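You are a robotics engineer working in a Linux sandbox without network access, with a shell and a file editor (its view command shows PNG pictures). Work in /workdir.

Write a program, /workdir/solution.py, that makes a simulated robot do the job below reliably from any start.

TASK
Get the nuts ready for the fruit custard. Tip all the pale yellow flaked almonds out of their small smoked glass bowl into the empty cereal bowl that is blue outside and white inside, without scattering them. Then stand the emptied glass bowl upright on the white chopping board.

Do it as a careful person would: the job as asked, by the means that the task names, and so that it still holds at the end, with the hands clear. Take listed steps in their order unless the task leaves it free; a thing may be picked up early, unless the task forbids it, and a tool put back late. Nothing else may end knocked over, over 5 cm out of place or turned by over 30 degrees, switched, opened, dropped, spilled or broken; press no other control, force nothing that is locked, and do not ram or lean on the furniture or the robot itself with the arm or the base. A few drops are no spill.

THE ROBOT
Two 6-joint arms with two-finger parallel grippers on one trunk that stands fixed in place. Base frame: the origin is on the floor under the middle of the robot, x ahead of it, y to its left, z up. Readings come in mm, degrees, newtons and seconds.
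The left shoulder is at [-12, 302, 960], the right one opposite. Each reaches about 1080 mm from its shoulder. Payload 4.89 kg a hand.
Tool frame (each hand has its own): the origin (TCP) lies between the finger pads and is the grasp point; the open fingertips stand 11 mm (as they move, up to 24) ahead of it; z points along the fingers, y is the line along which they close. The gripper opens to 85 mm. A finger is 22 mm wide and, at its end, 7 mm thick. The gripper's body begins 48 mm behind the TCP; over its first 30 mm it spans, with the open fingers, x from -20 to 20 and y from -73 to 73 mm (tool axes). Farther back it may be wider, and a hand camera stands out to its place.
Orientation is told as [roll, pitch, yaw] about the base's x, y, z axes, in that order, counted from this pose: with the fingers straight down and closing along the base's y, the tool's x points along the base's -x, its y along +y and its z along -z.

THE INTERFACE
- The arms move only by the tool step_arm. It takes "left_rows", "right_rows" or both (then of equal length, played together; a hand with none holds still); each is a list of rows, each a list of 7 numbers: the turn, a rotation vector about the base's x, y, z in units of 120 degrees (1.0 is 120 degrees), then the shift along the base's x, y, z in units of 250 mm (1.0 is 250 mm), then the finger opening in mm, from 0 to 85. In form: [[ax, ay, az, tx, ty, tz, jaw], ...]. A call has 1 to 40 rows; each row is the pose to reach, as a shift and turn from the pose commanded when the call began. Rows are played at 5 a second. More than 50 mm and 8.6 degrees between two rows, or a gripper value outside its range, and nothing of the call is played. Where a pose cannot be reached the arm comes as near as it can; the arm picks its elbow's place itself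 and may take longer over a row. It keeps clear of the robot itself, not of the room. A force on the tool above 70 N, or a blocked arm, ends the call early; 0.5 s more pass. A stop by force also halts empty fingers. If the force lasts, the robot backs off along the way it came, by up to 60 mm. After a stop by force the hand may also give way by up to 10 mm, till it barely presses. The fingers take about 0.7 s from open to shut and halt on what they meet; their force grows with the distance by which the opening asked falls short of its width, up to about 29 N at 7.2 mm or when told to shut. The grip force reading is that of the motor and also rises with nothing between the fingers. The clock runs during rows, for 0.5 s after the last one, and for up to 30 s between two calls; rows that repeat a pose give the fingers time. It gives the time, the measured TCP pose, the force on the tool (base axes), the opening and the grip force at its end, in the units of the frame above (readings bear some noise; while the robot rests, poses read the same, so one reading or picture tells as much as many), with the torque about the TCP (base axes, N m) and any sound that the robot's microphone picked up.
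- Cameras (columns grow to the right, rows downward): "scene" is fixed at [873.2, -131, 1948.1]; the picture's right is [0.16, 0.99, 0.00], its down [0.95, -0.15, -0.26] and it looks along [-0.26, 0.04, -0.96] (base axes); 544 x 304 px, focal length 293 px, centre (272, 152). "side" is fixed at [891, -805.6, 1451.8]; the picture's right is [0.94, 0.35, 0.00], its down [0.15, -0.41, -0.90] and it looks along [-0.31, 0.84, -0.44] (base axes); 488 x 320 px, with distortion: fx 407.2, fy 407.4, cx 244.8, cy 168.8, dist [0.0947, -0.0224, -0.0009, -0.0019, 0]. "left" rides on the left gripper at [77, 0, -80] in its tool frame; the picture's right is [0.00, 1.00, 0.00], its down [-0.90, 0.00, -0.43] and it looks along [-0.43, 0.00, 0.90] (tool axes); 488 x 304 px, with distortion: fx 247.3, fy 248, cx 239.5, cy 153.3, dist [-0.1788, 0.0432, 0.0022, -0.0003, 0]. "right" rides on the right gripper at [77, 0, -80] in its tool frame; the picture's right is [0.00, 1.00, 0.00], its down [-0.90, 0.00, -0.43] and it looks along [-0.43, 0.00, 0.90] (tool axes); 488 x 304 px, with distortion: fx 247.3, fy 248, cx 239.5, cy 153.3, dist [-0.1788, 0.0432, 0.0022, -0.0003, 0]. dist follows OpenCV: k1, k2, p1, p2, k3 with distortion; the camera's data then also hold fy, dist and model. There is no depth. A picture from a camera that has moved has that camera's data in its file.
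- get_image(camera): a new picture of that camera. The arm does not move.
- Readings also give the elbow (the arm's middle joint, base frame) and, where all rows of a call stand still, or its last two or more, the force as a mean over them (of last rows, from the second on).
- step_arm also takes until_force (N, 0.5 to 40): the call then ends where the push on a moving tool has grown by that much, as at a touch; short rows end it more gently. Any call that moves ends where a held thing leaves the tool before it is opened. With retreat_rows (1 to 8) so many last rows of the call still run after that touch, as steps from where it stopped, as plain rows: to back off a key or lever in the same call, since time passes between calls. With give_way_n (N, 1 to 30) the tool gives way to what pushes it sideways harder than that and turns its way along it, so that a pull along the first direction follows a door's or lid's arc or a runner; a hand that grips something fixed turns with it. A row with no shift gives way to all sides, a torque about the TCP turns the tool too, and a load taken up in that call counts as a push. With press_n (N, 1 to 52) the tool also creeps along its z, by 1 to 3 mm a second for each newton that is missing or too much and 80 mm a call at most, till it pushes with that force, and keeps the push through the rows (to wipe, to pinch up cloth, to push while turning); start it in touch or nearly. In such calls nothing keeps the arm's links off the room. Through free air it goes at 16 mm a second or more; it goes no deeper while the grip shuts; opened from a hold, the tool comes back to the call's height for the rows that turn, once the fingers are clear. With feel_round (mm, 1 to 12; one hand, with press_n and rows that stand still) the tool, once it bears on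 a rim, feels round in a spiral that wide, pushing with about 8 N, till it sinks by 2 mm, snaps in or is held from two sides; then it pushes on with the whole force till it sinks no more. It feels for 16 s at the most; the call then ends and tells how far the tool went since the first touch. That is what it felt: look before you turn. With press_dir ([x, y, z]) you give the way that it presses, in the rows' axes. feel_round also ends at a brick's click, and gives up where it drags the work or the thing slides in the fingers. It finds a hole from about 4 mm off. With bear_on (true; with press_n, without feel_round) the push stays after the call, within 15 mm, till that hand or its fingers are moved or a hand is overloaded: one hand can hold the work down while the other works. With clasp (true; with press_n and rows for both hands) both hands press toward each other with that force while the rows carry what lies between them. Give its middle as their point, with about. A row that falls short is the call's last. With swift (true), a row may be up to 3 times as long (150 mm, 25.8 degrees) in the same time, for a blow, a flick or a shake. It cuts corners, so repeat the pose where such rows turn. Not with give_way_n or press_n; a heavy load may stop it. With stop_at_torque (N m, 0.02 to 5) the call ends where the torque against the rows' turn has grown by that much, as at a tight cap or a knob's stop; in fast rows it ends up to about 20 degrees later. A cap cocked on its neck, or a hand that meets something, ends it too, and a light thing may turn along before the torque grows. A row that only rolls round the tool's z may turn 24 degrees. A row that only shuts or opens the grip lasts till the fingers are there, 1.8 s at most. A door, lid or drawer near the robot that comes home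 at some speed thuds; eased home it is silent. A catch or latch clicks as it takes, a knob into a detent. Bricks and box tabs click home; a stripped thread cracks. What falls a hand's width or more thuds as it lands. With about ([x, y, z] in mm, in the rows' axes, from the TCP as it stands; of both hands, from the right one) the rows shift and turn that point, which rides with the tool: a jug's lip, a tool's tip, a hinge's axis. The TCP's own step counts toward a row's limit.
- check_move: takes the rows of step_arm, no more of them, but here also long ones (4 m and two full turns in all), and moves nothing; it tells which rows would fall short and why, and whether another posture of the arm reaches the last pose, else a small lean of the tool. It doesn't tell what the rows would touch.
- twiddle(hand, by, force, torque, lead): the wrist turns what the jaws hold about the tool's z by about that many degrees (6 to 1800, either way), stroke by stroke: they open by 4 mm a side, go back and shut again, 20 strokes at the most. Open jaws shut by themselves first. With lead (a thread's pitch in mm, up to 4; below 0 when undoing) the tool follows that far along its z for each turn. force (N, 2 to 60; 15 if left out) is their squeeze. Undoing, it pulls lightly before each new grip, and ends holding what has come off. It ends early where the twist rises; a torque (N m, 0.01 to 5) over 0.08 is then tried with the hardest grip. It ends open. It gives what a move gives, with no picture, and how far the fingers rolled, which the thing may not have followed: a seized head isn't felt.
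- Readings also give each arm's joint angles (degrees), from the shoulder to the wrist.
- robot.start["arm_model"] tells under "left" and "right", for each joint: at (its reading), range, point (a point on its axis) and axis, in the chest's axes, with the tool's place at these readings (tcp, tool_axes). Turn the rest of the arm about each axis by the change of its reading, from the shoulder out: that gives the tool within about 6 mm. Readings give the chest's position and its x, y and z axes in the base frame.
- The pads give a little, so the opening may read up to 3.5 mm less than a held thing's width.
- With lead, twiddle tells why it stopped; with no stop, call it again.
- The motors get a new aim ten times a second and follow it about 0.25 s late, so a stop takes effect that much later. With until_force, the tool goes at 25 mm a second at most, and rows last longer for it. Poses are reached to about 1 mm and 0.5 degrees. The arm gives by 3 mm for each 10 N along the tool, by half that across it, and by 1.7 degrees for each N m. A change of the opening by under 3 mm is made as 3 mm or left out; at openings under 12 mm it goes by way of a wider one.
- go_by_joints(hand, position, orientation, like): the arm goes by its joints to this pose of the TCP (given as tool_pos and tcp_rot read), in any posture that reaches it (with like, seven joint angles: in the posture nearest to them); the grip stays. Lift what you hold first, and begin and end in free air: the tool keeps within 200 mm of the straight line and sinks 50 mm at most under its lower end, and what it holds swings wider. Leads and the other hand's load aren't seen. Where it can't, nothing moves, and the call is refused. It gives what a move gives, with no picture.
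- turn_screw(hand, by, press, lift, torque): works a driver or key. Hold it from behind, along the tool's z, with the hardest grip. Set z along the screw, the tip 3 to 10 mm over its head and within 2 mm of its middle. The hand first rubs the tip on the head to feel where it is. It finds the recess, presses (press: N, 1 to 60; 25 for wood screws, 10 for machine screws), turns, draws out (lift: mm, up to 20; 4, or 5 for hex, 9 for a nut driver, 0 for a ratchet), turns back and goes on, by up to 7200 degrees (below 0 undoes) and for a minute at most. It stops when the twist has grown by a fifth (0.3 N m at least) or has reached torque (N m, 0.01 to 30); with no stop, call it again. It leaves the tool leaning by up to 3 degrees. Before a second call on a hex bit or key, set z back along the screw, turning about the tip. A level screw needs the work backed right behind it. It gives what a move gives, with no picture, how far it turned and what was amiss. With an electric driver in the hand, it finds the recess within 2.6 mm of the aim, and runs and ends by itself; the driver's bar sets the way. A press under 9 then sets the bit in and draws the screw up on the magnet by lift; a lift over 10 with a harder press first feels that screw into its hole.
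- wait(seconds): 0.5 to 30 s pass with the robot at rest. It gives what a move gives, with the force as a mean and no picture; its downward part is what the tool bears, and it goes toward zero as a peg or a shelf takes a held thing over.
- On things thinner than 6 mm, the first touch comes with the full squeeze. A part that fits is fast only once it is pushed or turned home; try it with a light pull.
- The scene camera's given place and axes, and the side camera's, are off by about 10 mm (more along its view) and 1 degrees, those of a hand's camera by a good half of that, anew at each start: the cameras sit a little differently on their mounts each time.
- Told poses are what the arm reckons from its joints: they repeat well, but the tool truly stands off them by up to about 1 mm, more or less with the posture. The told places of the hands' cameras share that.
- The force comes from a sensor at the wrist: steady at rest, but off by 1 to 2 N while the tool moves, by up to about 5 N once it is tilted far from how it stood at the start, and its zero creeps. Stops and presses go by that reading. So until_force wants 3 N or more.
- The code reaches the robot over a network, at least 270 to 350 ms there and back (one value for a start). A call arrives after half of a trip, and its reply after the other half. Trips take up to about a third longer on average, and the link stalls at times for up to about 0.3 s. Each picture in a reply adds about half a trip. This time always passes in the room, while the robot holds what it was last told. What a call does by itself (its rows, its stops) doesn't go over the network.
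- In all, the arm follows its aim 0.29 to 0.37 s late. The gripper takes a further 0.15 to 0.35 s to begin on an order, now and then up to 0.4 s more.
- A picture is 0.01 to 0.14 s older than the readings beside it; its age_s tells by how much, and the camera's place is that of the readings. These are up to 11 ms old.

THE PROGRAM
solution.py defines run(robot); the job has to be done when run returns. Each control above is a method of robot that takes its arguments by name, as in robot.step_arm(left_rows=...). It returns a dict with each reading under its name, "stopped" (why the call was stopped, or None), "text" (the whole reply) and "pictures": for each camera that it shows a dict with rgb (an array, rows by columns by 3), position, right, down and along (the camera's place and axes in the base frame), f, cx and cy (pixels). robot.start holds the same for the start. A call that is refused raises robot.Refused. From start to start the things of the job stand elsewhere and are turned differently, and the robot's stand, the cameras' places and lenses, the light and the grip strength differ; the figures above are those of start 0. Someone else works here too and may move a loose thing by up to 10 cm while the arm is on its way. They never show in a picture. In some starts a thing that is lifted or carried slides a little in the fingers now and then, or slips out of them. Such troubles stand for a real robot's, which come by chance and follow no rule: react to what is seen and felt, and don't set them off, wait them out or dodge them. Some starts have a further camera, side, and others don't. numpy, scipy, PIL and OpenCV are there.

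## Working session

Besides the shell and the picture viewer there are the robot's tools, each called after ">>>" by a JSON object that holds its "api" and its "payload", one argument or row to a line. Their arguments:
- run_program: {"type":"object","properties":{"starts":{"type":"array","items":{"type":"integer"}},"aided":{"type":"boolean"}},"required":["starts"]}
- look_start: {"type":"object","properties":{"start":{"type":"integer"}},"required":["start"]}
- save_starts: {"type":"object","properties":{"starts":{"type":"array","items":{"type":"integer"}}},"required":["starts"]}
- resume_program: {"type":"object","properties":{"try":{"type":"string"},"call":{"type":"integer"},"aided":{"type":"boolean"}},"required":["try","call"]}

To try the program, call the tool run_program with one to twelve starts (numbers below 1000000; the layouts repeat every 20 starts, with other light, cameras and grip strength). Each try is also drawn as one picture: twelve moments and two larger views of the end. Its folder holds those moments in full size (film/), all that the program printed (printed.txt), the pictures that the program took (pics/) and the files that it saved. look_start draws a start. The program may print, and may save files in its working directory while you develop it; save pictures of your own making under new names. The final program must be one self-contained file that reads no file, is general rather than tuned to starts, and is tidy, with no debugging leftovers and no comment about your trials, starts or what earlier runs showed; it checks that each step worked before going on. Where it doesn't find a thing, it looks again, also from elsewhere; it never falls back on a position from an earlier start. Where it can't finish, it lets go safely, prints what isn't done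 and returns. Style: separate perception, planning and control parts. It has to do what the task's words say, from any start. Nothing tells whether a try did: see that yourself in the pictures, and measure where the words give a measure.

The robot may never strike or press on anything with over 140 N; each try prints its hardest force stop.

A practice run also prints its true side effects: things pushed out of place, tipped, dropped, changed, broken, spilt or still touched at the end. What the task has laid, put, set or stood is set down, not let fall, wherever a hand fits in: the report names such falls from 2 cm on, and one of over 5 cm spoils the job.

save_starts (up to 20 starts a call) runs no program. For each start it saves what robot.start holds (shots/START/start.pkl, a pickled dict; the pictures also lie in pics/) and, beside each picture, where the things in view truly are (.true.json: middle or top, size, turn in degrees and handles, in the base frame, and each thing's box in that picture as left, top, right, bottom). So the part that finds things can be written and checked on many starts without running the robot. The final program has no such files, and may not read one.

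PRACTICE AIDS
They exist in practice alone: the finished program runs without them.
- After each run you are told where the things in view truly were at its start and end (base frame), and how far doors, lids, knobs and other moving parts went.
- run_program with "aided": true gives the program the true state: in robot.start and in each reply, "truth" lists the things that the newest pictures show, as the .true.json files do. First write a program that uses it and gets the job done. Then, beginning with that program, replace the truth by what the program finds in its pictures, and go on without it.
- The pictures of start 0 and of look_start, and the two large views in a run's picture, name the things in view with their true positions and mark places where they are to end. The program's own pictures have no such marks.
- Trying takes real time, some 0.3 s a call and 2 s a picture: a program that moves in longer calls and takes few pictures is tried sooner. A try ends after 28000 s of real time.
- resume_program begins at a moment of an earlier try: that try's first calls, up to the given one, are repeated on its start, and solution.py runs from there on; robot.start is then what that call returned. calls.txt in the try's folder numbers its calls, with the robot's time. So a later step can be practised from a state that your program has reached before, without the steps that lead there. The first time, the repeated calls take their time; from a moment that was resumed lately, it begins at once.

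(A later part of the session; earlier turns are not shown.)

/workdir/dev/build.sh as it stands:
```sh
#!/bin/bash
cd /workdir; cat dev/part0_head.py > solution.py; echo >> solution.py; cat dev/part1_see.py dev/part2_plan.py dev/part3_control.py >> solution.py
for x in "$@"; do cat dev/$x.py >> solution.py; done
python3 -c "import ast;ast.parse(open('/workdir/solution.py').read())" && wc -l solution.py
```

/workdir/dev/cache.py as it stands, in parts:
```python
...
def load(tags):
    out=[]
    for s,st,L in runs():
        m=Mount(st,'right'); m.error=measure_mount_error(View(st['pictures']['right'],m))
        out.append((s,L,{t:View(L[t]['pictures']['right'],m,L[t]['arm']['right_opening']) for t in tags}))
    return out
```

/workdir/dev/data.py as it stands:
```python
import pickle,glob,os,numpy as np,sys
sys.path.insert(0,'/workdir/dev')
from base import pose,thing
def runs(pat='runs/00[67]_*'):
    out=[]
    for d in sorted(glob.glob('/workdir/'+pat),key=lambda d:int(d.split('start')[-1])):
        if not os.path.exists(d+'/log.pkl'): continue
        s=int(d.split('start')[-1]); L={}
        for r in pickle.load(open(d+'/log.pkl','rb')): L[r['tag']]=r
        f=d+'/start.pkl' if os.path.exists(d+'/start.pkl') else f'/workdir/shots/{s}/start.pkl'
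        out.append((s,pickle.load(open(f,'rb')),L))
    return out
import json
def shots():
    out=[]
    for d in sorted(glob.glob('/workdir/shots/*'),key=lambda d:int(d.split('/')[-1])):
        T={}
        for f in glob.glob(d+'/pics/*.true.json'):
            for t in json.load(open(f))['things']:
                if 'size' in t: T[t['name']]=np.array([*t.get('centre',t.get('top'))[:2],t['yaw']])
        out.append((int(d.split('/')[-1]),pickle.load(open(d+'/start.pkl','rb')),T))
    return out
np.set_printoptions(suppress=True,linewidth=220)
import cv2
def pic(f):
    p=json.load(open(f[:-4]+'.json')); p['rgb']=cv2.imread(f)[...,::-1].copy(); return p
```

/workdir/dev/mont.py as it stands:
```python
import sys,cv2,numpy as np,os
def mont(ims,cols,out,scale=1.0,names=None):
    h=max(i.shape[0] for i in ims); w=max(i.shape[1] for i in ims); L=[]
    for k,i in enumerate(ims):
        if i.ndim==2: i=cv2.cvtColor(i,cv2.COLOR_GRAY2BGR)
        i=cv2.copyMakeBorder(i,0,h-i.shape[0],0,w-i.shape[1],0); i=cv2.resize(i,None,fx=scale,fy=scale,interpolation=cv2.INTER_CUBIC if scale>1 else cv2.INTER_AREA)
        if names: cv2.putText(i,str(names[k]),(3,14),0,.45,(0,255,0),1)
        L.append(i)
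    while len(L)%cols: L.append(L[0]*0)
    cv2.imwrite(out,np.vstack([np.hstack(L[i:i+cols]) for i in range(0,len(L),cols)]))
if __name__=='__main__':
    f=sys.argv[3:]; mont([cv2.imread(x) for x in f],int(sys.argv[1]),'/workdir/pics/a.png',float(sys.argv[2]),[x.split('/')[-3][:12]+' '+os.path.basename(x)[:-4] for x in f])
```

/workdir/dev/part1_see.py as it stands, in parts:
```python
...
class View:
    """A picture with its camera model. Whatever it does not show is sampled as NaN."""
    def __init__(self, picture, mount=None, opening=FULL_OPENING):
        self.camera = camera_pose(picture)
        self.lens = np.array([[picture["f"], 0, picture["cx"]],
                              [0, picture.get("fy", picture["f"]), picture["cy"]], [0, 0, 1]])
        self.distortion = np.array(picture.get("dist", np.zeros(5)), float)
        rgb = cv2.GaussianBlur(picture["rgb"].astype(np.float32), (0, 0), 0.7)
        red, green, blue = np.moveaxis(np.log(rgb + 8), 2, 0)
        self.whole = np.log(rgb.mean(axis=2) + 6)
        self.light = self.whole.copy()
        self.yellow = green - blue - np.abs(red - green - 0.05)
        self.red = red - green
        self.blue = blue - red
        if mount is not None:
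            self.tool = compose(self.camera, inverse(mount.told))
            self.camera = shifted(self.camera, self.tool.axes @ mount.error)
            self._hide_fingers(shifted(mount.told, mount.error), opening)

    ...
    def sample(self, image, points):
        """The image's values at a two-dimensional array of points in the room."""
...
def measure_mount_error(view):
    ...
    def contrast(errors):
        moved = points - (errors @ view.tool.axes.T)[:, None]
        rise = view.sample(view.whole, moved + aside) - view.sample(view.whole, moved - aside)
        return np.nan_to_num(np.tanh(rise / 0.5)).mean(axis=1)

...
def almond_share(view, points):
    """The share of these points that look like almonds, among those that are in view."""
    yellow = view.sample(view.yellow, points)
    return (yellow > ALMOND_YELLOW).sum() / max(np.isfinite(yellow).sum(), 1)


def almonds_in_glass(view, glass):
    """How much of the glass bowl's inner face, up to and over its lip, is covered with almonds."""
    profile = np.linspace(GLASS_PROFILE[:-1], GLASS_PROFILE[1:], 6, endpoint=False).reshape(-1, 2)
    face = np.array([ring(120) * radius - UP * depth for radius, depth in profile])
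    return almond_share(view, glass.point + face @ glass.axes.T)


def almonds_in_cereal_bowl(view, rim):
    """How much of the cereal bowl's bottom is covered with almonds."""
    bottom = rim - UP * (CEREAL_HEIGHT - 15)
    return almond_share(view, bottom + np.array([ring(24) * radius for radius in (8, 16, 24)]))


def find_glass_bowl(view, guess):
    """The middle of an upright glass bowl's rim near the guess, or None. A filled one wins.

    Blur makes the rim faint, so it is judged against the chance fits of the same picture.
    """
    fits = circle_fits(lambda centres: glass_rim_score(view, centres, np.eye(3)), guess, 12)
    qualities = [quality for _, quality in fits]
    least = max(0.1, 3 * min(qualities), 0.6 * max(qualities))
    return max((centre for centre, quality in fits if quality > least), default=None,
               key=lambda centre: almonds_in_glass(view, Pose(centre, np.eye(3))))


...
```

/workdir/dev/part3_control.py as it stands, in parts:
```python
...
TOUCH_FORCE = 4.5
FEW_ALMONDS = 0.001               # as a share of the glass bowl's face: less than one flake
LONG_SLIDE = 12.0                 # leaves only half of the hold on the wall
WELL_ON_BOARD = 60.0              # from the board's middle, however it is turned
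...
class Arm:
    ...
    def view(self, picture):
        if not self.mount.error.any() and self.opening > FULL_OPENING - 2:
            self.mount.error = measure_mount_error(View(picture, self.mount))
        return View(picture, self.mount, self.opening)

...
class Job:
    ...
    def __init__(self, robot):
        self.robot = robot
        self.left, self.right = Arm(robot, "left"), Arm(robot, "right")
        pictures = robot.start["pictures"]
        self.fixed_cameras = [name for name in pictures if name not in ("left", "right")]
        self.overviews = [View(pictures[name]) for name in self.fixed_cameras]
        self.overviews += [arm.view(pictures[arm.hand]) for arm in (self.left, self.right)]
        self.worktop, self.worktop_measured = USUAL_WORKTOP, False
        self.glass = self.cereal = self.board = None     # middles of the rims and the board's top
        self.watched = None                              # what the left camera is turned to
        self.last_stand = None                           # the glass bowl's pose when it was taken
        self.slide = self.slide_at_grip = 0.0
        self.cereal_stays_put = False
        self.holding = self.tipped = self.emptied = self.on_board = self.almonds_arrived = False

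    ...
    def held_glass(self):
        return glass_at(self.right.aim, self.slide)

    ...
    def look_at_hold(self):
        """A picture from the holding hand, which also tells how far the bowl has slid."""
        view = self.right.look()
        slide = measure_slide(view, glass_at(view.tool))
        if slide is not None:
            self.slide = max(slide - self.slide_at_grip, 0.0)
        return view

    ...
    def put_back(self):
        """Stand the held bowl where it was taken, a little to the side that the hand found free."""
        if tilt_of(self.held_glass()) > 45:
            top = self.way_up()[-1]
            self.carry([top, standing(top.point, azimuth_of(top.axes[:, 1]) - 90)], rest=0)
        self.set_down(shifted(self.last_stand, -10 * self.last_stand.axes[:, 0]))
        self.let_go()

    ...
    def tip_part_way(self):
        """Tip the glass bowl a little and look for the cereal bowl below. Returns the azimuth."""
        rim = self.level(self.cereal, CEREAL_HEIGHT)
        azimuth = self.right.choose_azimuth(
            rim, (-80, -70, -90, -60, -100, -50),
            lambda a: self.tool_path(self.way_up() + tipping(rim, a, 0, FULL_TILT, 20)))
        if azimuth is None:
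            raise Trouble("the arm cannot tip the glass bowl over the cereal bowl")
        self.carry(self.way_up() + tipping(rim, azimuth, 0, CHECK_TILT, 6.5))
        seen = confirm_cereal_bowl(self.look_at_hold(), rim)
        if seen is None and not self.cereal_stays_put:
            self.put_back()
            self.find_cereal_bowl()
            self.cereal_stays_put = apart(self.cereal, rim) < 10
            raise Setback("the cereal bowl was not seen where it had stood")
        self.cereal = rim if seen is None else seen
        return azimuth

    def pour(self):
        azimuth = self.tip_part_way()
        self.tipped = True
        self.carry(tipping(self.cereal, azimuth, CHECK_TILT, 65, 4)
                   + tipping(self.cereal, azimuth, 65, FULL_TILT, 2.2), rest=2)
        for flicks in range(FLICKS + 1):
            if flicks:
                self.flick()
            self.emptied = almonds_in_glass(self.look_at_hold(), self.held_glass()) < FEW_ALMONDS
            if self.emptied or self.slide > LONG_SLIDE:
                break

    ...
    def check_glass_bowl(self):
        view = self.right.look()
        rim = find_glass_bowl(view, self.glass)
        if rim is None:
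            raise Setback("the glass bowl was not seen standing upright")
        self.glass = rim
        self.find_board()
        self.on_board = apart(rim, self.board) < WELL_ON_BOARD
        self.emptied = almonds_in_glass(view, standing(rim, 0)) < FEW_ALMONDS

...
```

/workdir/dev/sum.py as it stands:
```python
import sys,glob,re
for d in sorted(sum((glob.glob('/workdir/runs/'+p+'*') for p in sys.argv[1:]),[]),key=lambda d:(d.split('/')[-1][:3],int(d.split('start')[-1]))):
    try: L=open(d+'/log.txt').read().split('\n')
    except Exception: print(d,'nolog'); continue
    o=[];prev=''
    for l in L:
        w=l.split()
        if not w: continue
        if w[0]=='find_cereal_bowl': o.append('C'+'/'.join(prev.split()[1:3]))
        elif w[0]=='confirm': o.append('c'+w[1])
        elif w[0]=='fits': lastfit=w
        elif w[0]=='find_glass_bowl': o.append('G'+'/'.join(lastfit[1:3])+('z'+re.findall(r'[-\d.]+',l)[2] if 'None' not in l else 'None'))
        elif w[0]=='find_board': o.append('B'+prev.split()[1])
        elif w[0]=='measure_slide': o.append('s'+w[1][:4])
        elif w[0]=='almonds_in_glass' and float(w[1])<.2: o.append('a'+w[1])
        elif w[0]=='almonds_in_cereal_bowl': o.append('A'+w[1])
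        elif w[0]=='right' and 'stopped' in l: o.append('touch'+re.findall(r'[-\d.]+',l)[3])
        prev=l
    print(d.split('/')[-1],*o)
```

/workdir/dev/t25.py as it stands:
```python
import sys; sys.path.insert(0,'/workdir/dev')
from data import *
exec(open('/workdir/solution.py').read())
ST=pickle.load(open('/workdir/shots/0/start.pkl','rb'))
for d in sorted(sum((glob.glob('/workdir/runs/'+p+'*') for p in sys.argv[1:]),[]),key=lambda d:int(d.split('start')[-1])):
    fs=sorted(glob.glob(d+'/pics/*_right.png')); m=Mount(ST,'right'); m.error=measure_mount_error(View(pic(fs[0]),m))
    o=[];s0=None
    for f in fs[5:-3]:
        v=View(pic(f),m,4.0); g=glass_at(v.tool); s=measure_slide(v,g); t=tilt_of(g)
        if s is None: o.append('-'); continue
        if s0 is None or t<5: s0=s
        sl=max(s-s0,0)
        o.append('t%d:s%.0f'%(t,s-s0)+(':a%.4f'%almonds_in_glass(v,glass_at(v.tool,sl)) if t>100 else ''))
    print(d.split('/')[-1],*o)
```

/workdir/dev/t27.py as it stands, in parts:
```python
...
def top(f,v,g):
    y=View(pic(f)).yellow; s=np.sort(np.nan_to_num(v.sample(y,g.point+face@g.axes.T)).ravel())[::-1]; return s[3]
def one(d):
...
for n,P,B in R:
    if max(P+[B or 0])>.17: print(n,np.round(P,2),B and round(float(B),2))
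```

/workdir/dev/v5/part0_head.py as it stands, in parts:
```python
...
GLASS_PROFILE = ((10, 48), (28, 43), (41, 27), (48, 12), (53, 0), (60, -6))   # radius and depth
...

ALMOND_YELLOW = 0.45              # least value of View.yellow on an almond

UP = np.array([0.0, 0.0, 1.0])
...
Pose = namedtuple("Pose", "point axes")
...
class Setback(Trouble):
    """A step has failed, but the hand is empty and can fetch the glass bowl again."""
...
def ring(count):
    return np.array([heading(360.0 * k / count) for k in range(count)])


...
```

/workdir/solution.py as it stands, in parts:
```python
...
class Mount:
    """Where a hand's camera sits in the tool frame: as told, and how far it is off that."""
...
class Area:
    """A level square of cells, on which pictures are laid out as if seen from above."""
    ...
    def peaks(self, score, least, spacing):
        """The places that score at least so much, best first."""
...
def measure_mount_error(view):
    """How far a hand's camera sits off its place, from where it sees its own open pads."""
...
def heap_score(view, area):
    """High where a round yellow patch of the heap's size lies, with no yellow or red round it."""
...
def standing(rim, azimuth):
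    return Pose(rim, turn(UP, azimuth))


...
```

```bash
cd /workdir && sed -i 's/return s\[3\]/y=v.sample(y,g.point+face@g.axes.T); return s[3]-np.nanpercentile(y,Q)/; s/>.17: print/>.2: print/' dev/t27.py && sed -i 's/^def top/Q=float(sys.argv[1])\ndef top/' dev/t27.py && for q in 50 80; do python3 dev/t27.py $q | sed -E 's/^(pour|board)( [-0-9.]+){60}/\1 .../'; done
```

```text
pour ... 0.19 0.20 0.20 0.20 0.21 0.21 0.21 0.23 0.23 0.23 0.24 0.25 0.26 0.26 0.27 0.27 0.28 0.40 0.44 0.47 0.47 0.47 0.48 0.49 0.49 0.51 0.56
board ... 0.12 0.12 0.13 0.13 0.13 0.13 0.13 0.14 0.14 0.14 0.14 0.14 0.14 0.17 0.18 0.19 0.20 0.34 0.35 0.43 0.47 0.59 0
011_start42 [0.21] 0.11
011_start45 [0.21] 0.12
012_start52 [0.27] 0.14
012_start54 [0.23] 0.07
014_start12 [0.27] 0.07
014_start18 [0.47] 0.35
017_start61 [0.44] 0.59
017_start65 [0.2] 0.17
017_start68 [0.48] 0.43
017_start72 [0.56] 0.34
017_start73 [0.23] 0.1
025_start61 [0.51 0.12] 0.11
025_start72 [0.21] 0.06
025_start74 [0.47 0.19] 0.08
026_start16 [0.25] 0.14
027_start10 [0.26] 0.1
027_start3 [0.26] 0.04
028_start85 [0.49 0.47 0.49 0.14] 0.06
028_start90 [0.23] 0.09
028_start92 [0.28] 0.18
029_start1004 [0.24] 0.07
029_start94 [0.2] 0.08
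029_start99 [0.4] 0.47
pour ... 0.14 0.15 0.15 0.15 0.15 0.16 0.16 0.16 0.16 0.16 0.16 0.17 0.17 0.19 0.19 0.20 0.24 0.37 0.40 0.41 0.44 0.44 0.45 0.45 0.46 0.47 0.51
board ... 0.09 0.09 0.09 0.09 0.09 0.10 0.10 0.10 0.11 0.11 0.11 0.11 0.12 0.12 0.14 0.14 0.14 0.33 0.34 0.36 0.45 0.56 0
014_start12 [0.24] 0.05
014_start18 [0.45] 0.34
017_start61 [0.4] 0.56
017_start68 [0.44] 0.36
017_start72 [0.51] 0.33
025_start61 [0.47 0.08] 0.07
025_start74 [0.41 0.13] 0.06
027_start3 [0.2] 0.02
028_start85 [0.45 0.44 0.46 0.11] 0.04
029_start99 [0.37] 0.45
```

```bash
cd /workdir && python3 - <<'E'
def rep(p,a,b,n=1):
    s=open(p).read(); assert s.count(a)==n,(a,s.count(a)); open(p,'w').write(s.replace(a,b))
P0,P1,P3='dev/part0_head.py','dev/part1_see.py','dev/part3_control.py'
rep(P0,"ALMOND_YELLOW = 0.45              # least value of View.yellow on an almond\n",
"ALMOND_YELLOW = 0.45              # least value of View.yellow on a heap of almonds\nFLAKE_CONTRAST = 0.27             # by so much a single flake is yellower than what lies round it\n")
rep(P1,'''        self.whole = np.log(rgb.mean(axis=2) + 6)
        self.light = self.whole.copy()
        self.yellow = green - blue - np.abs(red - green - 0.05)
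        self.red = red - green
        self.blue = blue - red
''','''        self.light = np.log(rgb.mean(axis=2) + 6)
        self.yellow = green - blue - np.abs(red - green - 0.05)
        self.red = red - green
        self.blue = blue - red
        self.unmasked_light, self.unmasked_yellow = self.light.copy(), self.yellow.copy()
''')
rep(P1,'''        rise = view.sample(view.whole, moved + aside) - view.sample(view.whole, moved - aside)
''','''        rise = (view.sample(view.unmasked_light, moved + aside)
                - view.sample(view.unmasked_light, moved - aside))
''')
s=open(P1).read()
old=s[s.index("def almonds_in_glass(view, glass):"):s.index("def almonds_in_cereal_bowl(")]
rep(P1,old,'''def inner_face(glass):
    """Points all over the inside of the glass bowl, up to and over its lip."""
    profile = np.linspace(GLASS_PROFILE[:-1], GLASS_PROFILE[1:], 6, endpoint=False).reshape(-1, 2)
    face = np.array([ring(120) * radius - UP * depth for radius, depth in profile])
    return glass.point + face @ glass.axes.T


def glass_is_empty(view, glass):
    """Whether not even one flake shows in the glass bowl or on its lip."""
    yellow = np.nan_to_num(view.sample(view.unmasked_yellow, inner_face(glass)))
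    usual, most = np.percentile(yellow, (80, 99.9))
    return most < min(ALMOND_YELLOW, usual + FLAKE_CONTRAST)


''')
rep(P1,"key=lambda centre: almonds_in_glass(view, Pose(centre, np.eye(3))))","key=lambda centre: almond_share(view, inner_face(Pose(centre, np.eye(3)))))")
rep(P3,"FEW_ALMONDS = 0.001               # as a share of the glass bowl's face: less than one flake\n","")
rep(P3,"self.emptied = almonds_in_glass(self.look_at_hold(), self.held_glass()) < FEW_ALMONDS","self.emptied = glass_is_empty(self.look_at_hold(), self.held_glass())")
rep(P3,"self.emptied = almonds_in_glass(view, standing(rim, 0)) < FEW_ALMONDS","self.emptied = glass_is_empty(view, standing(rim, 0))")
rep(P3,'''        if seen is None and not self.cereal_stays_put:
''','''        if self.slide > LONG_SLIDE:
            self.put_back()
            raise Setback("the glass bowl has slid too far in the fingers to be tipped")
        if seen is None and not self.cereal_stays_put:
''')
rep('dev/trace.py',"almonds_in_glass ","glass_is_empty ")
rep('dev/sum.py',"elif w[0]=='almonds_in_glass' and float(w[1])<.2: o.append('a'+w[1])","elif w[0]=='glass_is_empty': o.append('E'+w[1][0])")
E
sed -i 's/+(.:a%.4f.%almonds_in_glass(v,glass_at(v.tool,sl)) if t>100/+(":E%d"%glass_is_empty(v,glass_at(v.tool,sl)) if t>100/' dev/t25.py
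dev/build.sh; grep -n "whole\b\|almonds_in_glass\|FEW_" solution.py; awk 'length>100{print FNR": "length}' solution.py; python3 dev/t25.py 029_start99 028_start85 014_start12 017_start68; dev/build.sh trace
```

```text
1000 solution.py
014_start12 - - t0:s0 t25:s-1 t0:s0 t24:s-1 t123:s2:E1 t0:s0
017_start68 t0:s0 t24:s2 t123:s4:E0
028_start85 t0:s0 t24:s9 t124:s9:E0 t123:s11:E0 t123:s16:E0 - - - t0:s0 t24:s9 t123:s12:E1
029_start99 t0:s0 t25:s-2 t124:s-2:E0
1031 solution.py
```

>>> {"api": "run_program", "payload": {
  "starts": [99,1003,85,54,46,42]
}}

```text
start 99: the program ran to its end; ended at 86 s after 28 calls; force stops 0; side effects: none; picture: runs/030_start99/film.png
truly, at the start (base frame, mm): smoked glass bowl middle [889.0, -158.0, 926.0], turned -90.0 degrees; cereal bowl middle [565.0, -308.0, 934.0], turned 102.0 degrees; chopping board top [554.0, 179.0, 912.0], turned 114.0 degrees; chopping board middle [554.0, 179.0, 906.0], turned 114.0 degrees
truly, at the end (base frame, mm): smoked glass bowl middle [554.0, 178.0, 938.0], turned -82.0 degrees; cereal bowl middle [565.0, -308.0, 934.0], turned 101.0 degrees; chopping board top [554.0, 179.0, 912.0], turned 114.0 degrees; spoon middle [732.0, -415.0, 909.0], turned 85.0 degrees; fluted glass bowl middle [859.0, -393.0, 928.0], turned -90.0 degrees
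truly, parts that move: top counter drawer slides from 0 (shut) to 475 (open) mm: 0 at the start, 0 to 0 on the way, 0 at the end; kitchen scale tare button slides from 0 (shut) to 2 (open) mm: -0 at the start, -0 to -0 on the way, -0 at the end
Done: the almonds are in the cereal bowl and the glass bowl stands on the board.

start 1003: the program ran to its end; ended at 89 s after 28 calls; force stops 0; side effects: none; picture: runs/030_start1003/film.png
truly, at the start (base frame, mm): smoked glass bowl middle [889.0, -108.0, 926.0], turned -90.0 degrees; cereal bowl middle [575.0, -307.0, 934.0], turned 137.0 degrees; chopping board top [540.0, 35.0, 912.0], turned -78.0 degrees; chopping board middle [540.0, 35.0, 906.0], turned -78.0 degrees; lid middle [888.0, 118.0, 1139.0], turned -24.0 degrees; kitchen scale tare button middle [758.0, 239.0, 919.0], slid to -0.0 (shut 0.0, open 2.0)
truly, at the end (base frame, mm): smoked glass bowl middle [539.0, 37.0, 938.0], turned -97.0 degrees; cereal bowl middle [575.0, -307.0, 934.0], turned 137.0 degrees; chopping board top [540.0, 35.0, 912.0], turned -79.0 degrees; spoon middle [732.0, -365.0, 909.0], turned 85.0 degrees; fluted glass bowl middle [859.0, -343.0, 928.0], turned -90.0 degrees; fluted glass bowl middle [900.0, -475.0, 928.0], turned -83.0 degrees
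truly, parts that move: kitchen scale tare button slides from 0 (shut) to 2 (open) mm: -0 at the start, -0 to -0 on the way, -0 at the end; top counter drawer slides from 0 (shut) to 475 (open) mm: 0 at the start, 0 to 0 on the way, 0 at the end
Done: the almonds are in the cereal bowl and the glass bowl stands on the board.

start 85: the program ran to its end; ended at 87 s after 28 calls; force stops 0; side effects: none; picture: runs/030_start85/film.png
truly, at the start (base frame, mm): smoked glass bowl middle [889.0, -109.0, 926.0], turned -90.0 degrees; cereal bowl middle [545.0, -237.0, 934.0], turned -132.0 degrees; chopping board top [533.0, 242.0, 912.0], turned 100.0 degrees; chopping board middle [533.0, 242.0, 906.0], turned 100.0 degrees; kitchen scale tare button middle [758.0, 239.0, 919.0], slid to -0.0 (shut 0.0, open 2.0); lid middle [888.0, 118.0, 1139.0], turned -24.0 degrees; milk bottle middle [888.0, 118.0, 1021.0], turned -24.0 degrees
truly, at the end (base frame, mm): smoked glass bowl middle [533.0, 237.0, 938.0], turned -84.0 degrees; cereal bowl middle [545.0, -237.0, 934.0], turned -132.0 degrees; chopping board top [533.0, 242.0, 912.0], turned 100.0 degrees; spoon middle [732.0, -365.0, 909.0], turned 85.0 degrees; fluted glass bowl middle [859.0, -344.0, 928.0], turned -90.0 degrees; chopping board middle [533.0, 242.0, 906.0], turned 100.0 degrees
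truly, parts that move: kitchen scale tare button slides from 0 (shut) to 2 (open) mm: -0 at the start, -0 to -0 on the way, -0 at the end; top counter drawer slides from 0 (shut) to 475 (open) mm: 0 at the start, 0 to 0 on the way, 0 at the end
Done: the almonds are in the cereal bowl and the glass bowl stands on the board.

start 54: the program ran to its end; ended at 92 s after 28 calls; force stops 0; side effects: none; picture: runs/030_start54/film.png
truly, at the start (base frame, mm): smoked glass bowl middle [889.0, -108.0, 926.0], turned -90.0 degrees; cereal bowl middle [611.0, -360.0, 934.0], turned 1.0 degrees; chopping board top [553.0, 139.0, 912.0], turned -97.0 degrees; chopping board middle [553.0, 139.0, 906.0], turned -97.0 degrees; kitchen scale tare button middle [758.0, 239.0, 919.0], slid to -0.0 (shut 0.0, open 2.0); lid middle [888.0, 118.0, 1139.0], turned -24.0 degrees
truly, at the end (base frame, mm): smoked glass bowl middle [556.0, 139.0, 938.0], turned -91.0 degrees; cereal bowl middle [611.0, -360.0, 934.0], turned 1.0 degrees; chopping board top [553.0, 139.0, 912.0], turned -97.0 degrees; spoon middle [732.0, -365.0, 909.0], turned 85.0 degrees; fluted glass bowl middle [859.0, -343.0, 928.0], turned -90.0 degrees; whisk middle [775.0, -630.0, 927.0], turned 86.0 degrees; fluted glass bowl middle [900.0, -475.0, 928.0], turned -83.0 degrees
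truly, parts that move: kitchen scale tare button slides from 0 (shut) to 2 (open) mm: -0 at the start, -0 to -0 on the way, -0 at the end; top counter drawer slides from 0 (shut) to 475 (open) mm: 0 at the start, 0 to 0 on the way, 0 at the end
Done: the almonds are in the cereal bowl and the glass bowl stands on the board.

start 46: the program ran to its end; ended at 88 s after 28 calls; force stops 0; side effects: none; picture: runs/030_start46/film.png
truly, at the start (base frame, mm): smoked glass bowl middle [839.0, -58.0, 926.0], turned -90.0 degrees; cereal bowl middle [494.0, -102.0, 934.0], turned -167.0 degrees; chopping board top [525.0, 170.0, 912.0], turned -90.0 degrees; chopping board middle [525.0, 170.0, 906.0], turned -90.0 degrees; lid middle [838.0, 168.0, 1139.0], turned -24.0 degrees
truly, at the end (base frame, mm): smoked glass bowl middle [520.0, 170.0, 938.0], turned -88.0 degrees; cereal bowl middle [494.0, -102.0, 934.0], turned -167.0 degrees; chopping board top [525.0, 170.0, 912.0], turned -90.0 degrees; spoon middle [682.0, -315.0, 909.0], turned 85.0 degrees; fluted glass bowl middle [809.0, -293.0, 928.0], turned -90.0 degrees; saffron box lid middle [847.0, -149.0, 930.0], turned -92.0 degrees; teaspoon middle [718.0, 35.0, 907.0], turned -10.0 degrees; saffron box middle [846.0, -148.0, 925.0], turned -92.0 degrees; apple middle [880.0, -202.0, 944.0], turned -90.0 degrees
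truly, parts that move: top counter drawer slides from 0 (shut) to 475 (open) mm: 0 at the start, 0 to 0 on the way, 0 at the end; kitchen scale tare button slides from 0 (shut) to 2 (open) mm: -0 at the start, -0 to -0 on the way, -0 at the end
Done: the almonds are in the cereal bowl and the glass bowl stands on the board.

start 42: the program ran to its end; ended at 90 s after 28 calls; force stops 0; side effects: none; picture: runs/030_start42/film.png
truly, at the start (base frame, mm): smoked glass bowl middle [839.0, -108.0, 926.0], turned -90.0 degrees; cereal bowl middle [457.0, -213.0, 934.0], turned 160.0 degrees; chopping board top [499.0, 96.0, 912.0], turned 78.0 degrees; chopping board middle [499.0, 96.0, 906.0], turned 78.0 degrees; lid middle [838.0, 118.0, 1139.0], turned -24.0 degrees; kitchen scale tare button middle [708.0, 239.0, 919.0], slid to -0.0 (shut 0.0, open 2.0)
truly, at the end (base frame, mm): smoked glass bowl middle [494.0, 99.0, 938.0], turned -89.0 degrees; cereal bowl middle [457.0, -213.0, 934.0], turned 160.0 degrees; chopping board top [499.0, 96.0, 912.0], turned 78.0 degrees; spoon middle [682.0, -365.0, 909.0], turned 85.0 degrees; fluted glass bowl middle [809.0, -343.0, 928.0], turned -90.0 degrees
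truly, parts that move: kitchen scale tare button slides from 0 (shut) to 2 (open) mm: -0 at the start, -0 to -0 on the way, -0 at the end; top counter drawer slides from 0 (shut) to 475 (open) mm: 0 at the start, 0 to 0 on the way, 0 at the end
Done: the almonds are in the cereal bowl and the glass bowl stands on the board.
```

```bash
cd /workdir && python3 dev/sum.py 030 | sed -E 's/ [BCG][0-9.]+(\/[0-9.]+)?(z[0-9.]+|None)?//g'; python3 - <<'E'
def rep(p,a,b,n=1):
    s=open(p).read(); assert s.count(a)==n,(a,s.count(a)); open(p,'w').write(s.replace(a,b))
P3='dev/part3_control.py'
rep(P3,'''        if self.slide > LONG_SLIDE:
            self.put_back()
''','''        if self.slide > LONG_SLIDE and not self.grip_renewed:
            self.put_back()
            self.grip_renewed = True
''')
rep(P3,"        self.cereal_stays_put = False\n","        self.cereal_stays_put = self.grip_renewed = False\n")
open('dev/fault4.py','w').write("\nLONG_SLIDE=-1\n")
E
dev/build.sh trace fault4
```

```text
030_start42 s-0.7 s1.37 c0.38 s2.12 ET touch960.0 ET A1.000
030_start46 s2.25 s12.7 c0.41 s20.6 ET touch978.1 ET A1.000
030_start54 s3.00 s0.75 c0.45 s2.87 ET touch964.5 ET A0.917
030_start85 s2.50 s2.00 c0.44 s7.37 ET touch963.2 ET A1.000
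030_start99 s1.25 s-1.0 c0.47 s-1.2 ET touch958.1 ET A0.625
030_start1003 s0.25 s1.12 c0.43 s10.1 ET touch972.0 ET A0.958
1034 solution.py
```

>>> {"api": "run_program", "payload": {
  "starts": [1003,85,46,87]
}}

```text
start 1003: the program ran to its end; ended at 149 s after 58 calls; force stops 0; side effects: serving bowl was pushed out of place; picture: runs/031_start1003/film.png
truly, at the start (base frame, mm): smoked glass bowl middle [889.0, -108.0, 926.0], turned -90.0 degrees; cereal bowl middle [575.0, -307.0, 934.0], turned 137.0 degrees; chopping board top [540.0, 35.0, 912.0], turned -78.0 degrees; chopping board middle [540.0, 35.0, 906.0], turned -78.0 degrees; lid middle [888.0, 118.0, 1139.0], turned -24.0 degrees; kitchen scale tare button middle [758.0, 239.0, 919.0], slid to -0.0 (shut 0.0, open 2.0)
truly, at the end (base frame, mm): smoked glass bowl middle [861.0, -119.0, 926.0], turned -99.0 degrees; cereal bowl middle [575.0, -307.0, 934.0], turned 137.0 degrees; chopping board top [540.0, 35.0, 912.0], turned -79.0 degrees; spoon middle [732.0, -365.0, 909.0], turned 85.0 degrees; fluted glass bowl middle [900.0, -475.0, 928.0], turned -83.0 degrees
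truly, parts that move: kitchen scale tare button slides from 0 (shut) to 2 (open) mm: -0 at the start, -0 to -0 on the way, -0 at the end; top counter drawer slides from 0 (shut) to 475 (open) mm: 0 at the start, 0 to 0 on the way, 0 at the end
Trying again: the glass bowl has slid too far in the fingers to be tipped.
Trying again: the glass bowl slipped out of the fingers.
Not done: the almonds were not seen in the cereal bowl.

start 85: the program ran to its end; ended at 122 s after 45 calls; force stops 0; side effects: none; picture: runs/031_start85/film.png
truly, at the start (base frame, mm): smoked glass bowl middle [889.0, -109.0, 926.0], turned -90.0 degrees; cereal bowl middle [545.0, -237.0, 934.0], turned -132.0 degrees; chopping board top [533.0, 242.0, 912.0], turned 100.0 degrees; chopping board middle [533.0, 242.0, 906.0], turned 100.0 degrees; kitchen scale tare button middle [758.0, 239.0, 919.0], slid to -0.0 (shut 0.0, open 2.0); lid middle [888.0, 118.0, 1139.0], turned -24.0 degrees; milk bottle middle [888.0, 118.0, 1021.0], turned -24.0 degrees
truly, at the end (base frame, mm): smoked glass bowl middle [535.0, 237.0, 938.0], turned -86.0 degrees; cereal bowl middle [545.0, -237.0, 934.0], turned -132.0 degrees; chopping board top [533.0, 242.0, 912.0], turned 100.0 degrees; spoon middle [732.0, -365.0, 909.0], turned 85.0 degrees; fluted glass bowl middle [859.0, -344.0, 928.0], turned -90.0 degrees; chopping board middle [533.0, 242.0, 906.0], turned 100.0 degrees
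truly, parts that move: kitchen scale tare button slides from 0 (shut) to 2 (open) mm: -0 at the start, -0 to -0 on the way, -0 at the end; top counter drawer slides from 0 (shut) to 475 (open) mm: 0 at the start, 0 to 0 on the way, 0 at the end
Trying again: the glass bowl has slid too far in the fingers to be tipped.
Done: the almonds are in the cereal bowl and the glass bowl stands on the board.

start 46: the program ran to its end; ended at 122 s after 45 calls; force stops 0; side effects: none; picture: runs/031_start46/film.png
truly, at the start (base frame, mm): smoked glass bowl middle [839.0, -58.0, 926.0], turned -90.0 degrees; cereal bowl middle [494.0, -102.0, 934.0], turned -167.0 degrees; chopping board top [525.0, 170.0, 912.0], turned -90.0 degrees; chopping board middle [525.0, 170.0, 906.0], turned -90.0 degrees; lid middle [838.0, 168.0, 1139.0], turned -24.0 degrees
truly, at the end (base frame, mm): smoked glass bowl middle [522.0, 170.0, 938.0], turned -89.0 degrees; cereal bowl middle [494.0, -102.0, 934.0], turned -167.0 degrees; chopping board top [525.0, 170.0, 912.0], turned -90.0 degrees; spoon middle [682.0, -315.0, 909.0], turned 85.0 degrees; fluted glass bowl middle [809.0, -293.0, 928.0], turned -90.0 degrees; saffron box lid middle [847.0, -149.0, 930.0], turned -92.0 degrees; teaspoon middle [718.0, 35.0, 907.0], turned -10.0 degrees; saffron box middle [846.0, -148.0, 925.0], turned -92.0 degrees; apple middle [880.0, -202.0, 944.0], turned -90.0 degrees
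truly, parts that move: top counter drawer slides from 0 (shut) to 475 (open) mm: 0 at the start, 0 to 0 on the way, 0 at the end; kitchen scale tare button slides from 0 (shut) to 2 (open) mm: -0 at the start, -0 to -0 on the way, -0 at the end
Trying again: the glass bowl has slid too far in the fingers to be tipped.
Done: the almonds are in the cereal bowl and the glass bowl stands on the board.

start 87: the program ran to its end; ended at 123 s after 45 calls; force stops 0; side effects: none; picture: runs/031_start87/film.png
truly, at the start (base frame, mm): smoked glass bowl middle [889.0, -109.0, 926.0], turned -90.0 degrees; cereal bowl middle [506.0, -146.0, 934.0], turned -81.0 degrees; chopping board top [575.0, 120.0, 912.0], turned -90.0 degrees; chopping board middle [575.0, 120.0, 906.0], turned -90.0 degrees; lid middle [888.0, 118.0, 1139.0], turned -24.0 degrees; kitchen scale tare button middle [758.0, 239.0, 919.0], slid to -0.0 (shut 0.0, open 2.0)
truly, at the end (base frame, mm): smoked glass bowl middle [565.0, 124.0, 938.0], turned -93.0 degrees; cereal bowl middle [506.0, -146.0, 934.0], turned -81.0 degrees; chopping board top [575.0, 120.0, 912.0], turned -90.0 degrees; spoon middle [732.0, -365.0, 909.0], turned 85.0 degrees
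truly, parts that move: kitchen scale tare button slides from 0 (shut) to 2 (open) mm: -0 at the start, -0 to -0 on the way, -0 at the end; top counter drawer slides from 0 (shut) to 475 (open) mm: 0 at the start, 0 to 0 on the way, 0 at the end
Trying again: the glass bowl has slid too far in the fingers to be tipped.
Done: the almonds are in the cereal bowl and the glass bowl stands on the board.
```

```bash
cd /workdir && cut -c1-170 runs/031_start1003/log.txt | grep -v "choose_az\|mount_err" | sed -E 's/ q \[[^]]*\]//; s/ cpu.*//' | tail -n +12; python3 - <<'E'
import sys,glob,cv2; sys.path.insert(0,'/workdir/dev')
from mont import mont
f=sorted(glob.glob('/workdir/runs/031_start1003/pics/*_right.png'))
f=f[5:]
mont([cv2.imread(x) for x in f],4,'/workdir/pics/b.png',0.9,[x.split('/')[-1] for x in f])
E
```

```text
    find_heap [ 885. -106.  922.]
right t 36.6 [826.1, -181.5, 1082.7] open 85.1 F [0.4, -0.4, -0.6] 
      fits 0.61 0.12 0.08 0.09 0.10
    find_glass_bowl [ 888. -108.  951.]
right t 39.4 [825.0, -125.4, 991.1] open 24.3 F [0.5, -0.6, -0.8] 
      fits 0.46 0.13 0.10 0.09 0.11
    find_glass_bowl [ 888.2 -107.2  951. ]
right t 41.8 [828.3, -124.3, 983.3] open 24.3 F [0.2, 0.0, -0.9] 
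right t 44.6 [838.4, -121.5, 947.7] open 24.3 F [0.6, -0.8, -1.2] 
right t 47.0 [838.4, -121.5, 947.4] open 4.4 F [0.2, -0.4, -0.9] 
    measure_slide 1.375
right t 52.6 [539.2, -218.6, 1070.3] open 4.0 F [0.5, -0.4, -2.1] 
    measure_slide 4.250
      confirm 0.44
    confirm_cereal_bowl [ 574.8 -307.8  968. ]
right t 57.4 [827.7, -124.1, 964.4] open 4.0 F [0.6, -1.0, -2.0] 
right t 59.5 [827.7, -123.8, 950.9] open 4.0 F [0.0, -0.3, -0.8] stopped in row 6 (right hand): the force on the tool changed by as much a
right t 61.9 [827.8, -123.8, 951.0] open 30.0 F [0.5, -0.4, -0.6] 
right t 64.7 [814.9, -128.0, 1081.0] open 30.0 F [0.1, -0.7, -1.2] 
right t 66.6 [802.1, -131.1, 1123.8] open 30.0 F [0.7, 0.2, -1.4] 
right t 69.4 [737.1, -285.3, 1218.3] open 30.0 F [0.3, -0.3, -1.6] 
    find_heap [ 875.5 -112.3  922. ]
right t 72.8 [816.4, -188.0, 1083.0] open 30.0 F [0.6, -0.7, -0.7] 
      fits 0.55 0.10 0.06 0.05 0.08
    find_glass_bowl [ 879.  -110.1  950.6]
right t 75.8 [816.3, -128.0, 990.9] open 23.9 F [0.6, -0.7, -0.9] 
      fits 0.48 0.11 0.10 0.11 0.08
    find_glass_bowl [ 879.3 -109.8  950.2]
right t 78.2 [818.8, -127.0, 982.6] open 23.9 F [0.7, -0.3, -1.1] 
right t 80.9 [829.4, -124.7, 947.5] open 23.9 F [0.3, -0.7, -1.0] 
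right t 83.3 [829.4, -124.6, 947.7] open 4.0 F [0.4, -0.4, -0.8] 
    measure_slide 2.000
right t 86.3 [731.3, -149.4, 1040.9] open 0.0 F [0.5, 0.2, -1.2] stopped in row 8 (right hand): the held thing left the tool; the commande
right t 88.6 [731.3, -149.2, 1040.9] open 23.9 F [0.4, 0.4, -0.8] 
right t 90.4 [718.8, -147.1, 1083.6] open 23.9 F [0.6, 0.3, -1.1] 
right t 93.6 [637.6, -331.0, 1217.9] open 23.9 F [0.3, -0.3, -0.7] 
    find_heap [ 932.6 -254.2  922. ]
right t 97.5 [861.5, -318.3, 1082.6] open 23.9 F [0.9, -0.1, -0.8] 
      fits 0.64 0.05 0.06 0.07 0.05
    find_glass_bowl [ 859.1 -341.9  949.5]
right t 100.4 [794.0, -342.5, 989.2] open 23.9 F [0.4, -0.2, -1.5] 
      fits 0.45 0.09 0.10 0.08 0.06
    find_glass_bowl [ 859.8 -340.9  949.5]
right t 102.7 [797.1, -341.3, 982.2] open 23.9 F [0.7, -0.3, -1.1] 
right t 105.5 [807.8, -341.7, 946.7] open 23.9 F [0.1, -0.2, -1.3] 
right t 107.9 [807.8, -341.7, 946.5] open 4.8 F [-0.1, -0.5, -1.3] 
    measure_slide -3.500
right t 113.0 [539.1, -219.1, 1070.5] open 4.8 F [0.2, -0.5, -2.1] 
    measure_slide -4.125
      confirm 0.48
    confirm_cereal_bowl [ 572.5 -304.5  968. ]
right t 122.7 [584.4, -334.1, 1067.9] open 4.8 F [0.1, -2.1, -1.3] 
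    measure_slide -3.750
    glass_is_empty True
right t 129.2 [485.1, 25.0, 974.0] open 4.8 F [0.6, 0.2, -2.8] 
right t 131.2 [485.9, 25.9, 958.4] open 4.8 F [0.7, -0.8, -2.3] stopped in row 6 (right hand): the force on the tool changed by as much a
      board 0.79/0.41
    find_board [536.  38. 912.]
right t 136.6 [485.6, 25.9, 958.6] open 30.0 F [0.8, -0.9, -1.2] 
right t 139.3 [472.9, 22.4, 1080.9] open 30.0 F [0.8, -0.5, -1.7] 
      fits 0.72 0.06 0.07 0.07 0.05
    find_glass_bowl [537.2  39.5 961.9]
      board 0.79/0.39
    find_board [536.  38. 912.]
    glass_is_empty True
right t 147.4 [584.4, -387.6, 1227.4] open 30.0 F [0.3, 0.0, -0.4] 
      fits 0.61 0.15 0.14 0.14 0.14
    find_cereal_bowl [ 575.  -306.8  968. ]
    almonds_in_cereal_bowl 0.000
```

View /workdir/pics/b.png

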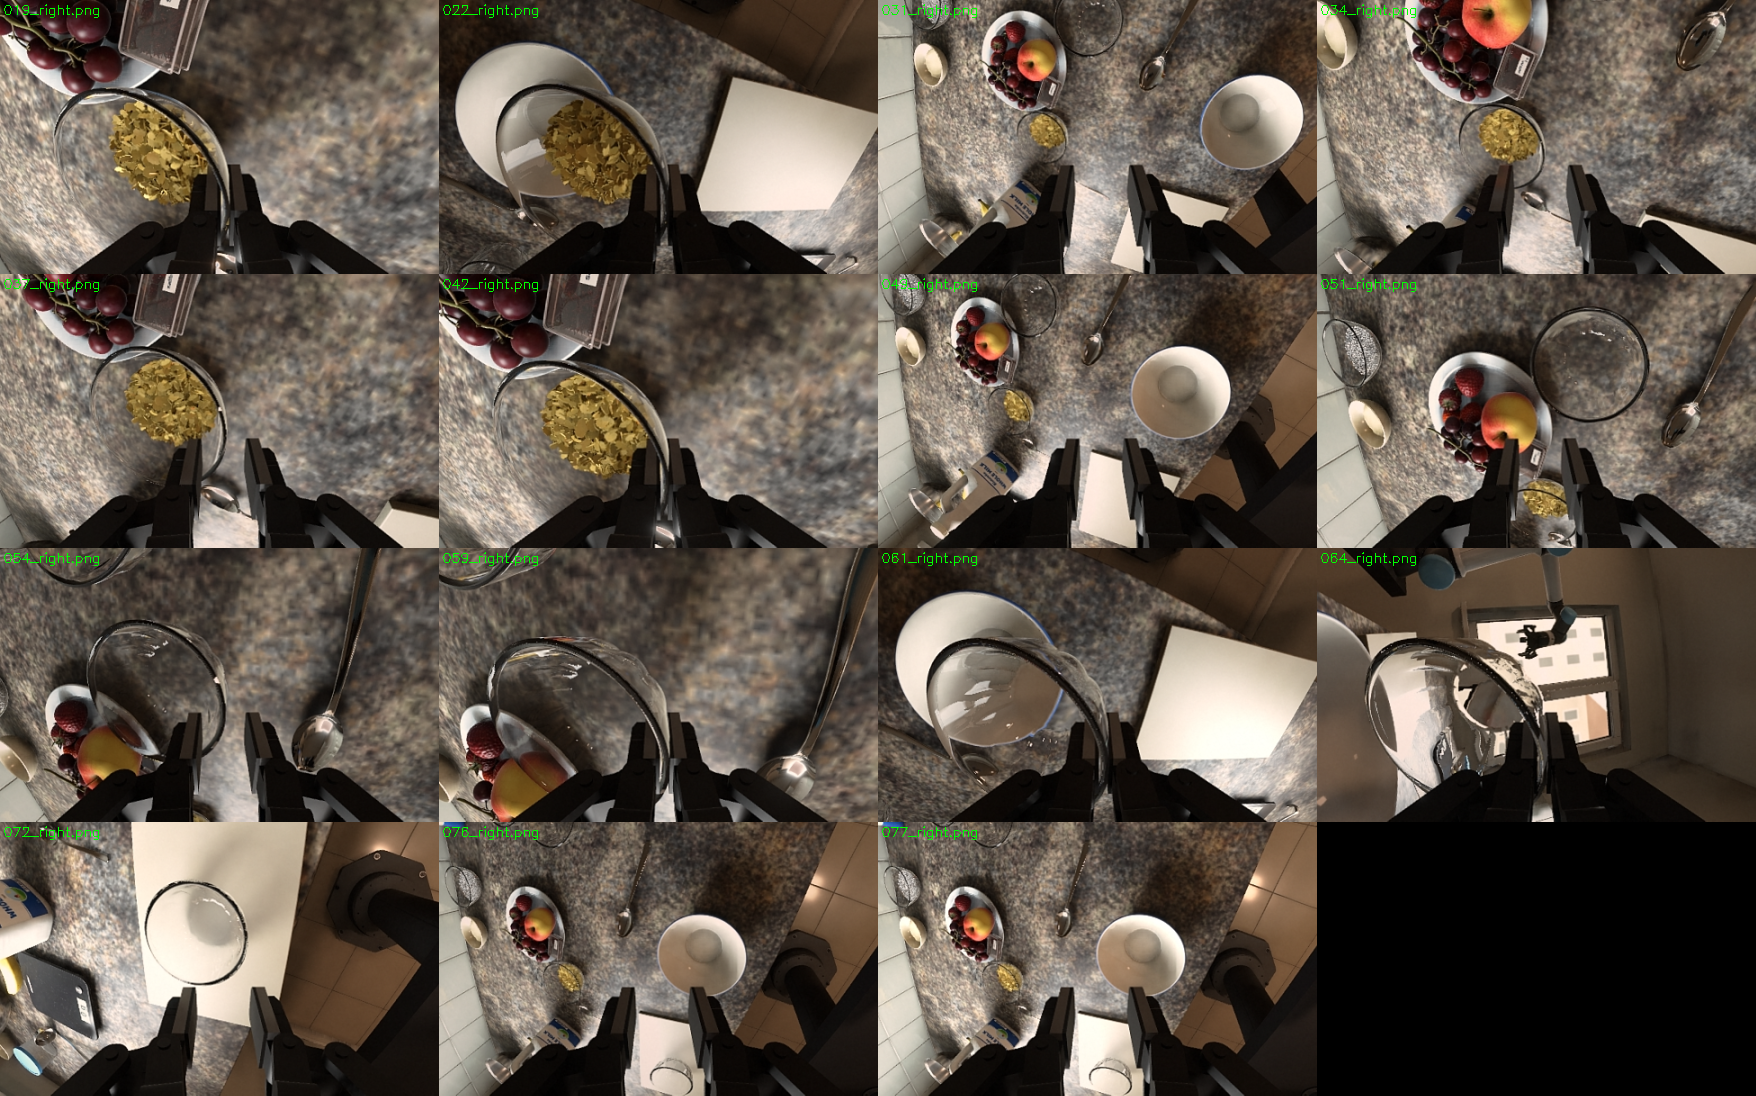

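```bash
cd /workdir && dev/build.sh >/dev/null; cat > dev/t28.py <<'E'
import sys; sys.path.insert(0,'/workdir/dev')
from data import *
from mont import mont
exec(open('/workdir/solution.py').read())
ST=pickle.load(open('/workdir/shots/0/start.pkl','rb'))
d='/workdir/runs/031_start1003'
fs=sorted(glob.glob(d+'/pics/*_right.png')); m=Mount(ST,'right'); m.error=measure_mount_error(View(pic(fs[0]),m))
ims=[]
for k,g in (('031',(879,-110,922)),('049',(781,-135,922))):
    f=[x for x in fs if '/'+k in x[-15:]][0]; v=View(pic(f),m,24); A=Area(g,200,3); s=heap_score(v,A)
    print(k,[(p[:2].round().tolist(),round(float(s[np.unravel_index(np.linalg.norm(A.points-p,axis=2).argmin(),s.shape)]),2)) for p in A.peaks(s,0.03,50)])
    y=v.sample(v.yellow,A.points); r=v.sample(v.red,A.points)
    c=lambda x,hi:cv2.applyColorMap((np.nan_to_num(x,nan=hi*.15).clip(0,hi)/hi*255).astype(np.uint8),cv2.COLORMAP_JET)
    rgb=np.dstack([np.nan_to_num(v.sample(cv2.imread(f)[...,i].astype(np.float32),A.points)) for i in range(3)]).astype(np.uint8)
    ims+=[rgb,c(y,1),c(r,1),c(s,.5)]
mont(ims,4,'/workdir/pics/b.png',2.2)
E
python3 dev/t28.py
```

```text
031 [([876.0, -110.0], 0.43), ([927.0, -257.0], 0.23)]
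049 [([934.0, -255.0], 0.41), ([859.0, -117.0], 0.38)]
```

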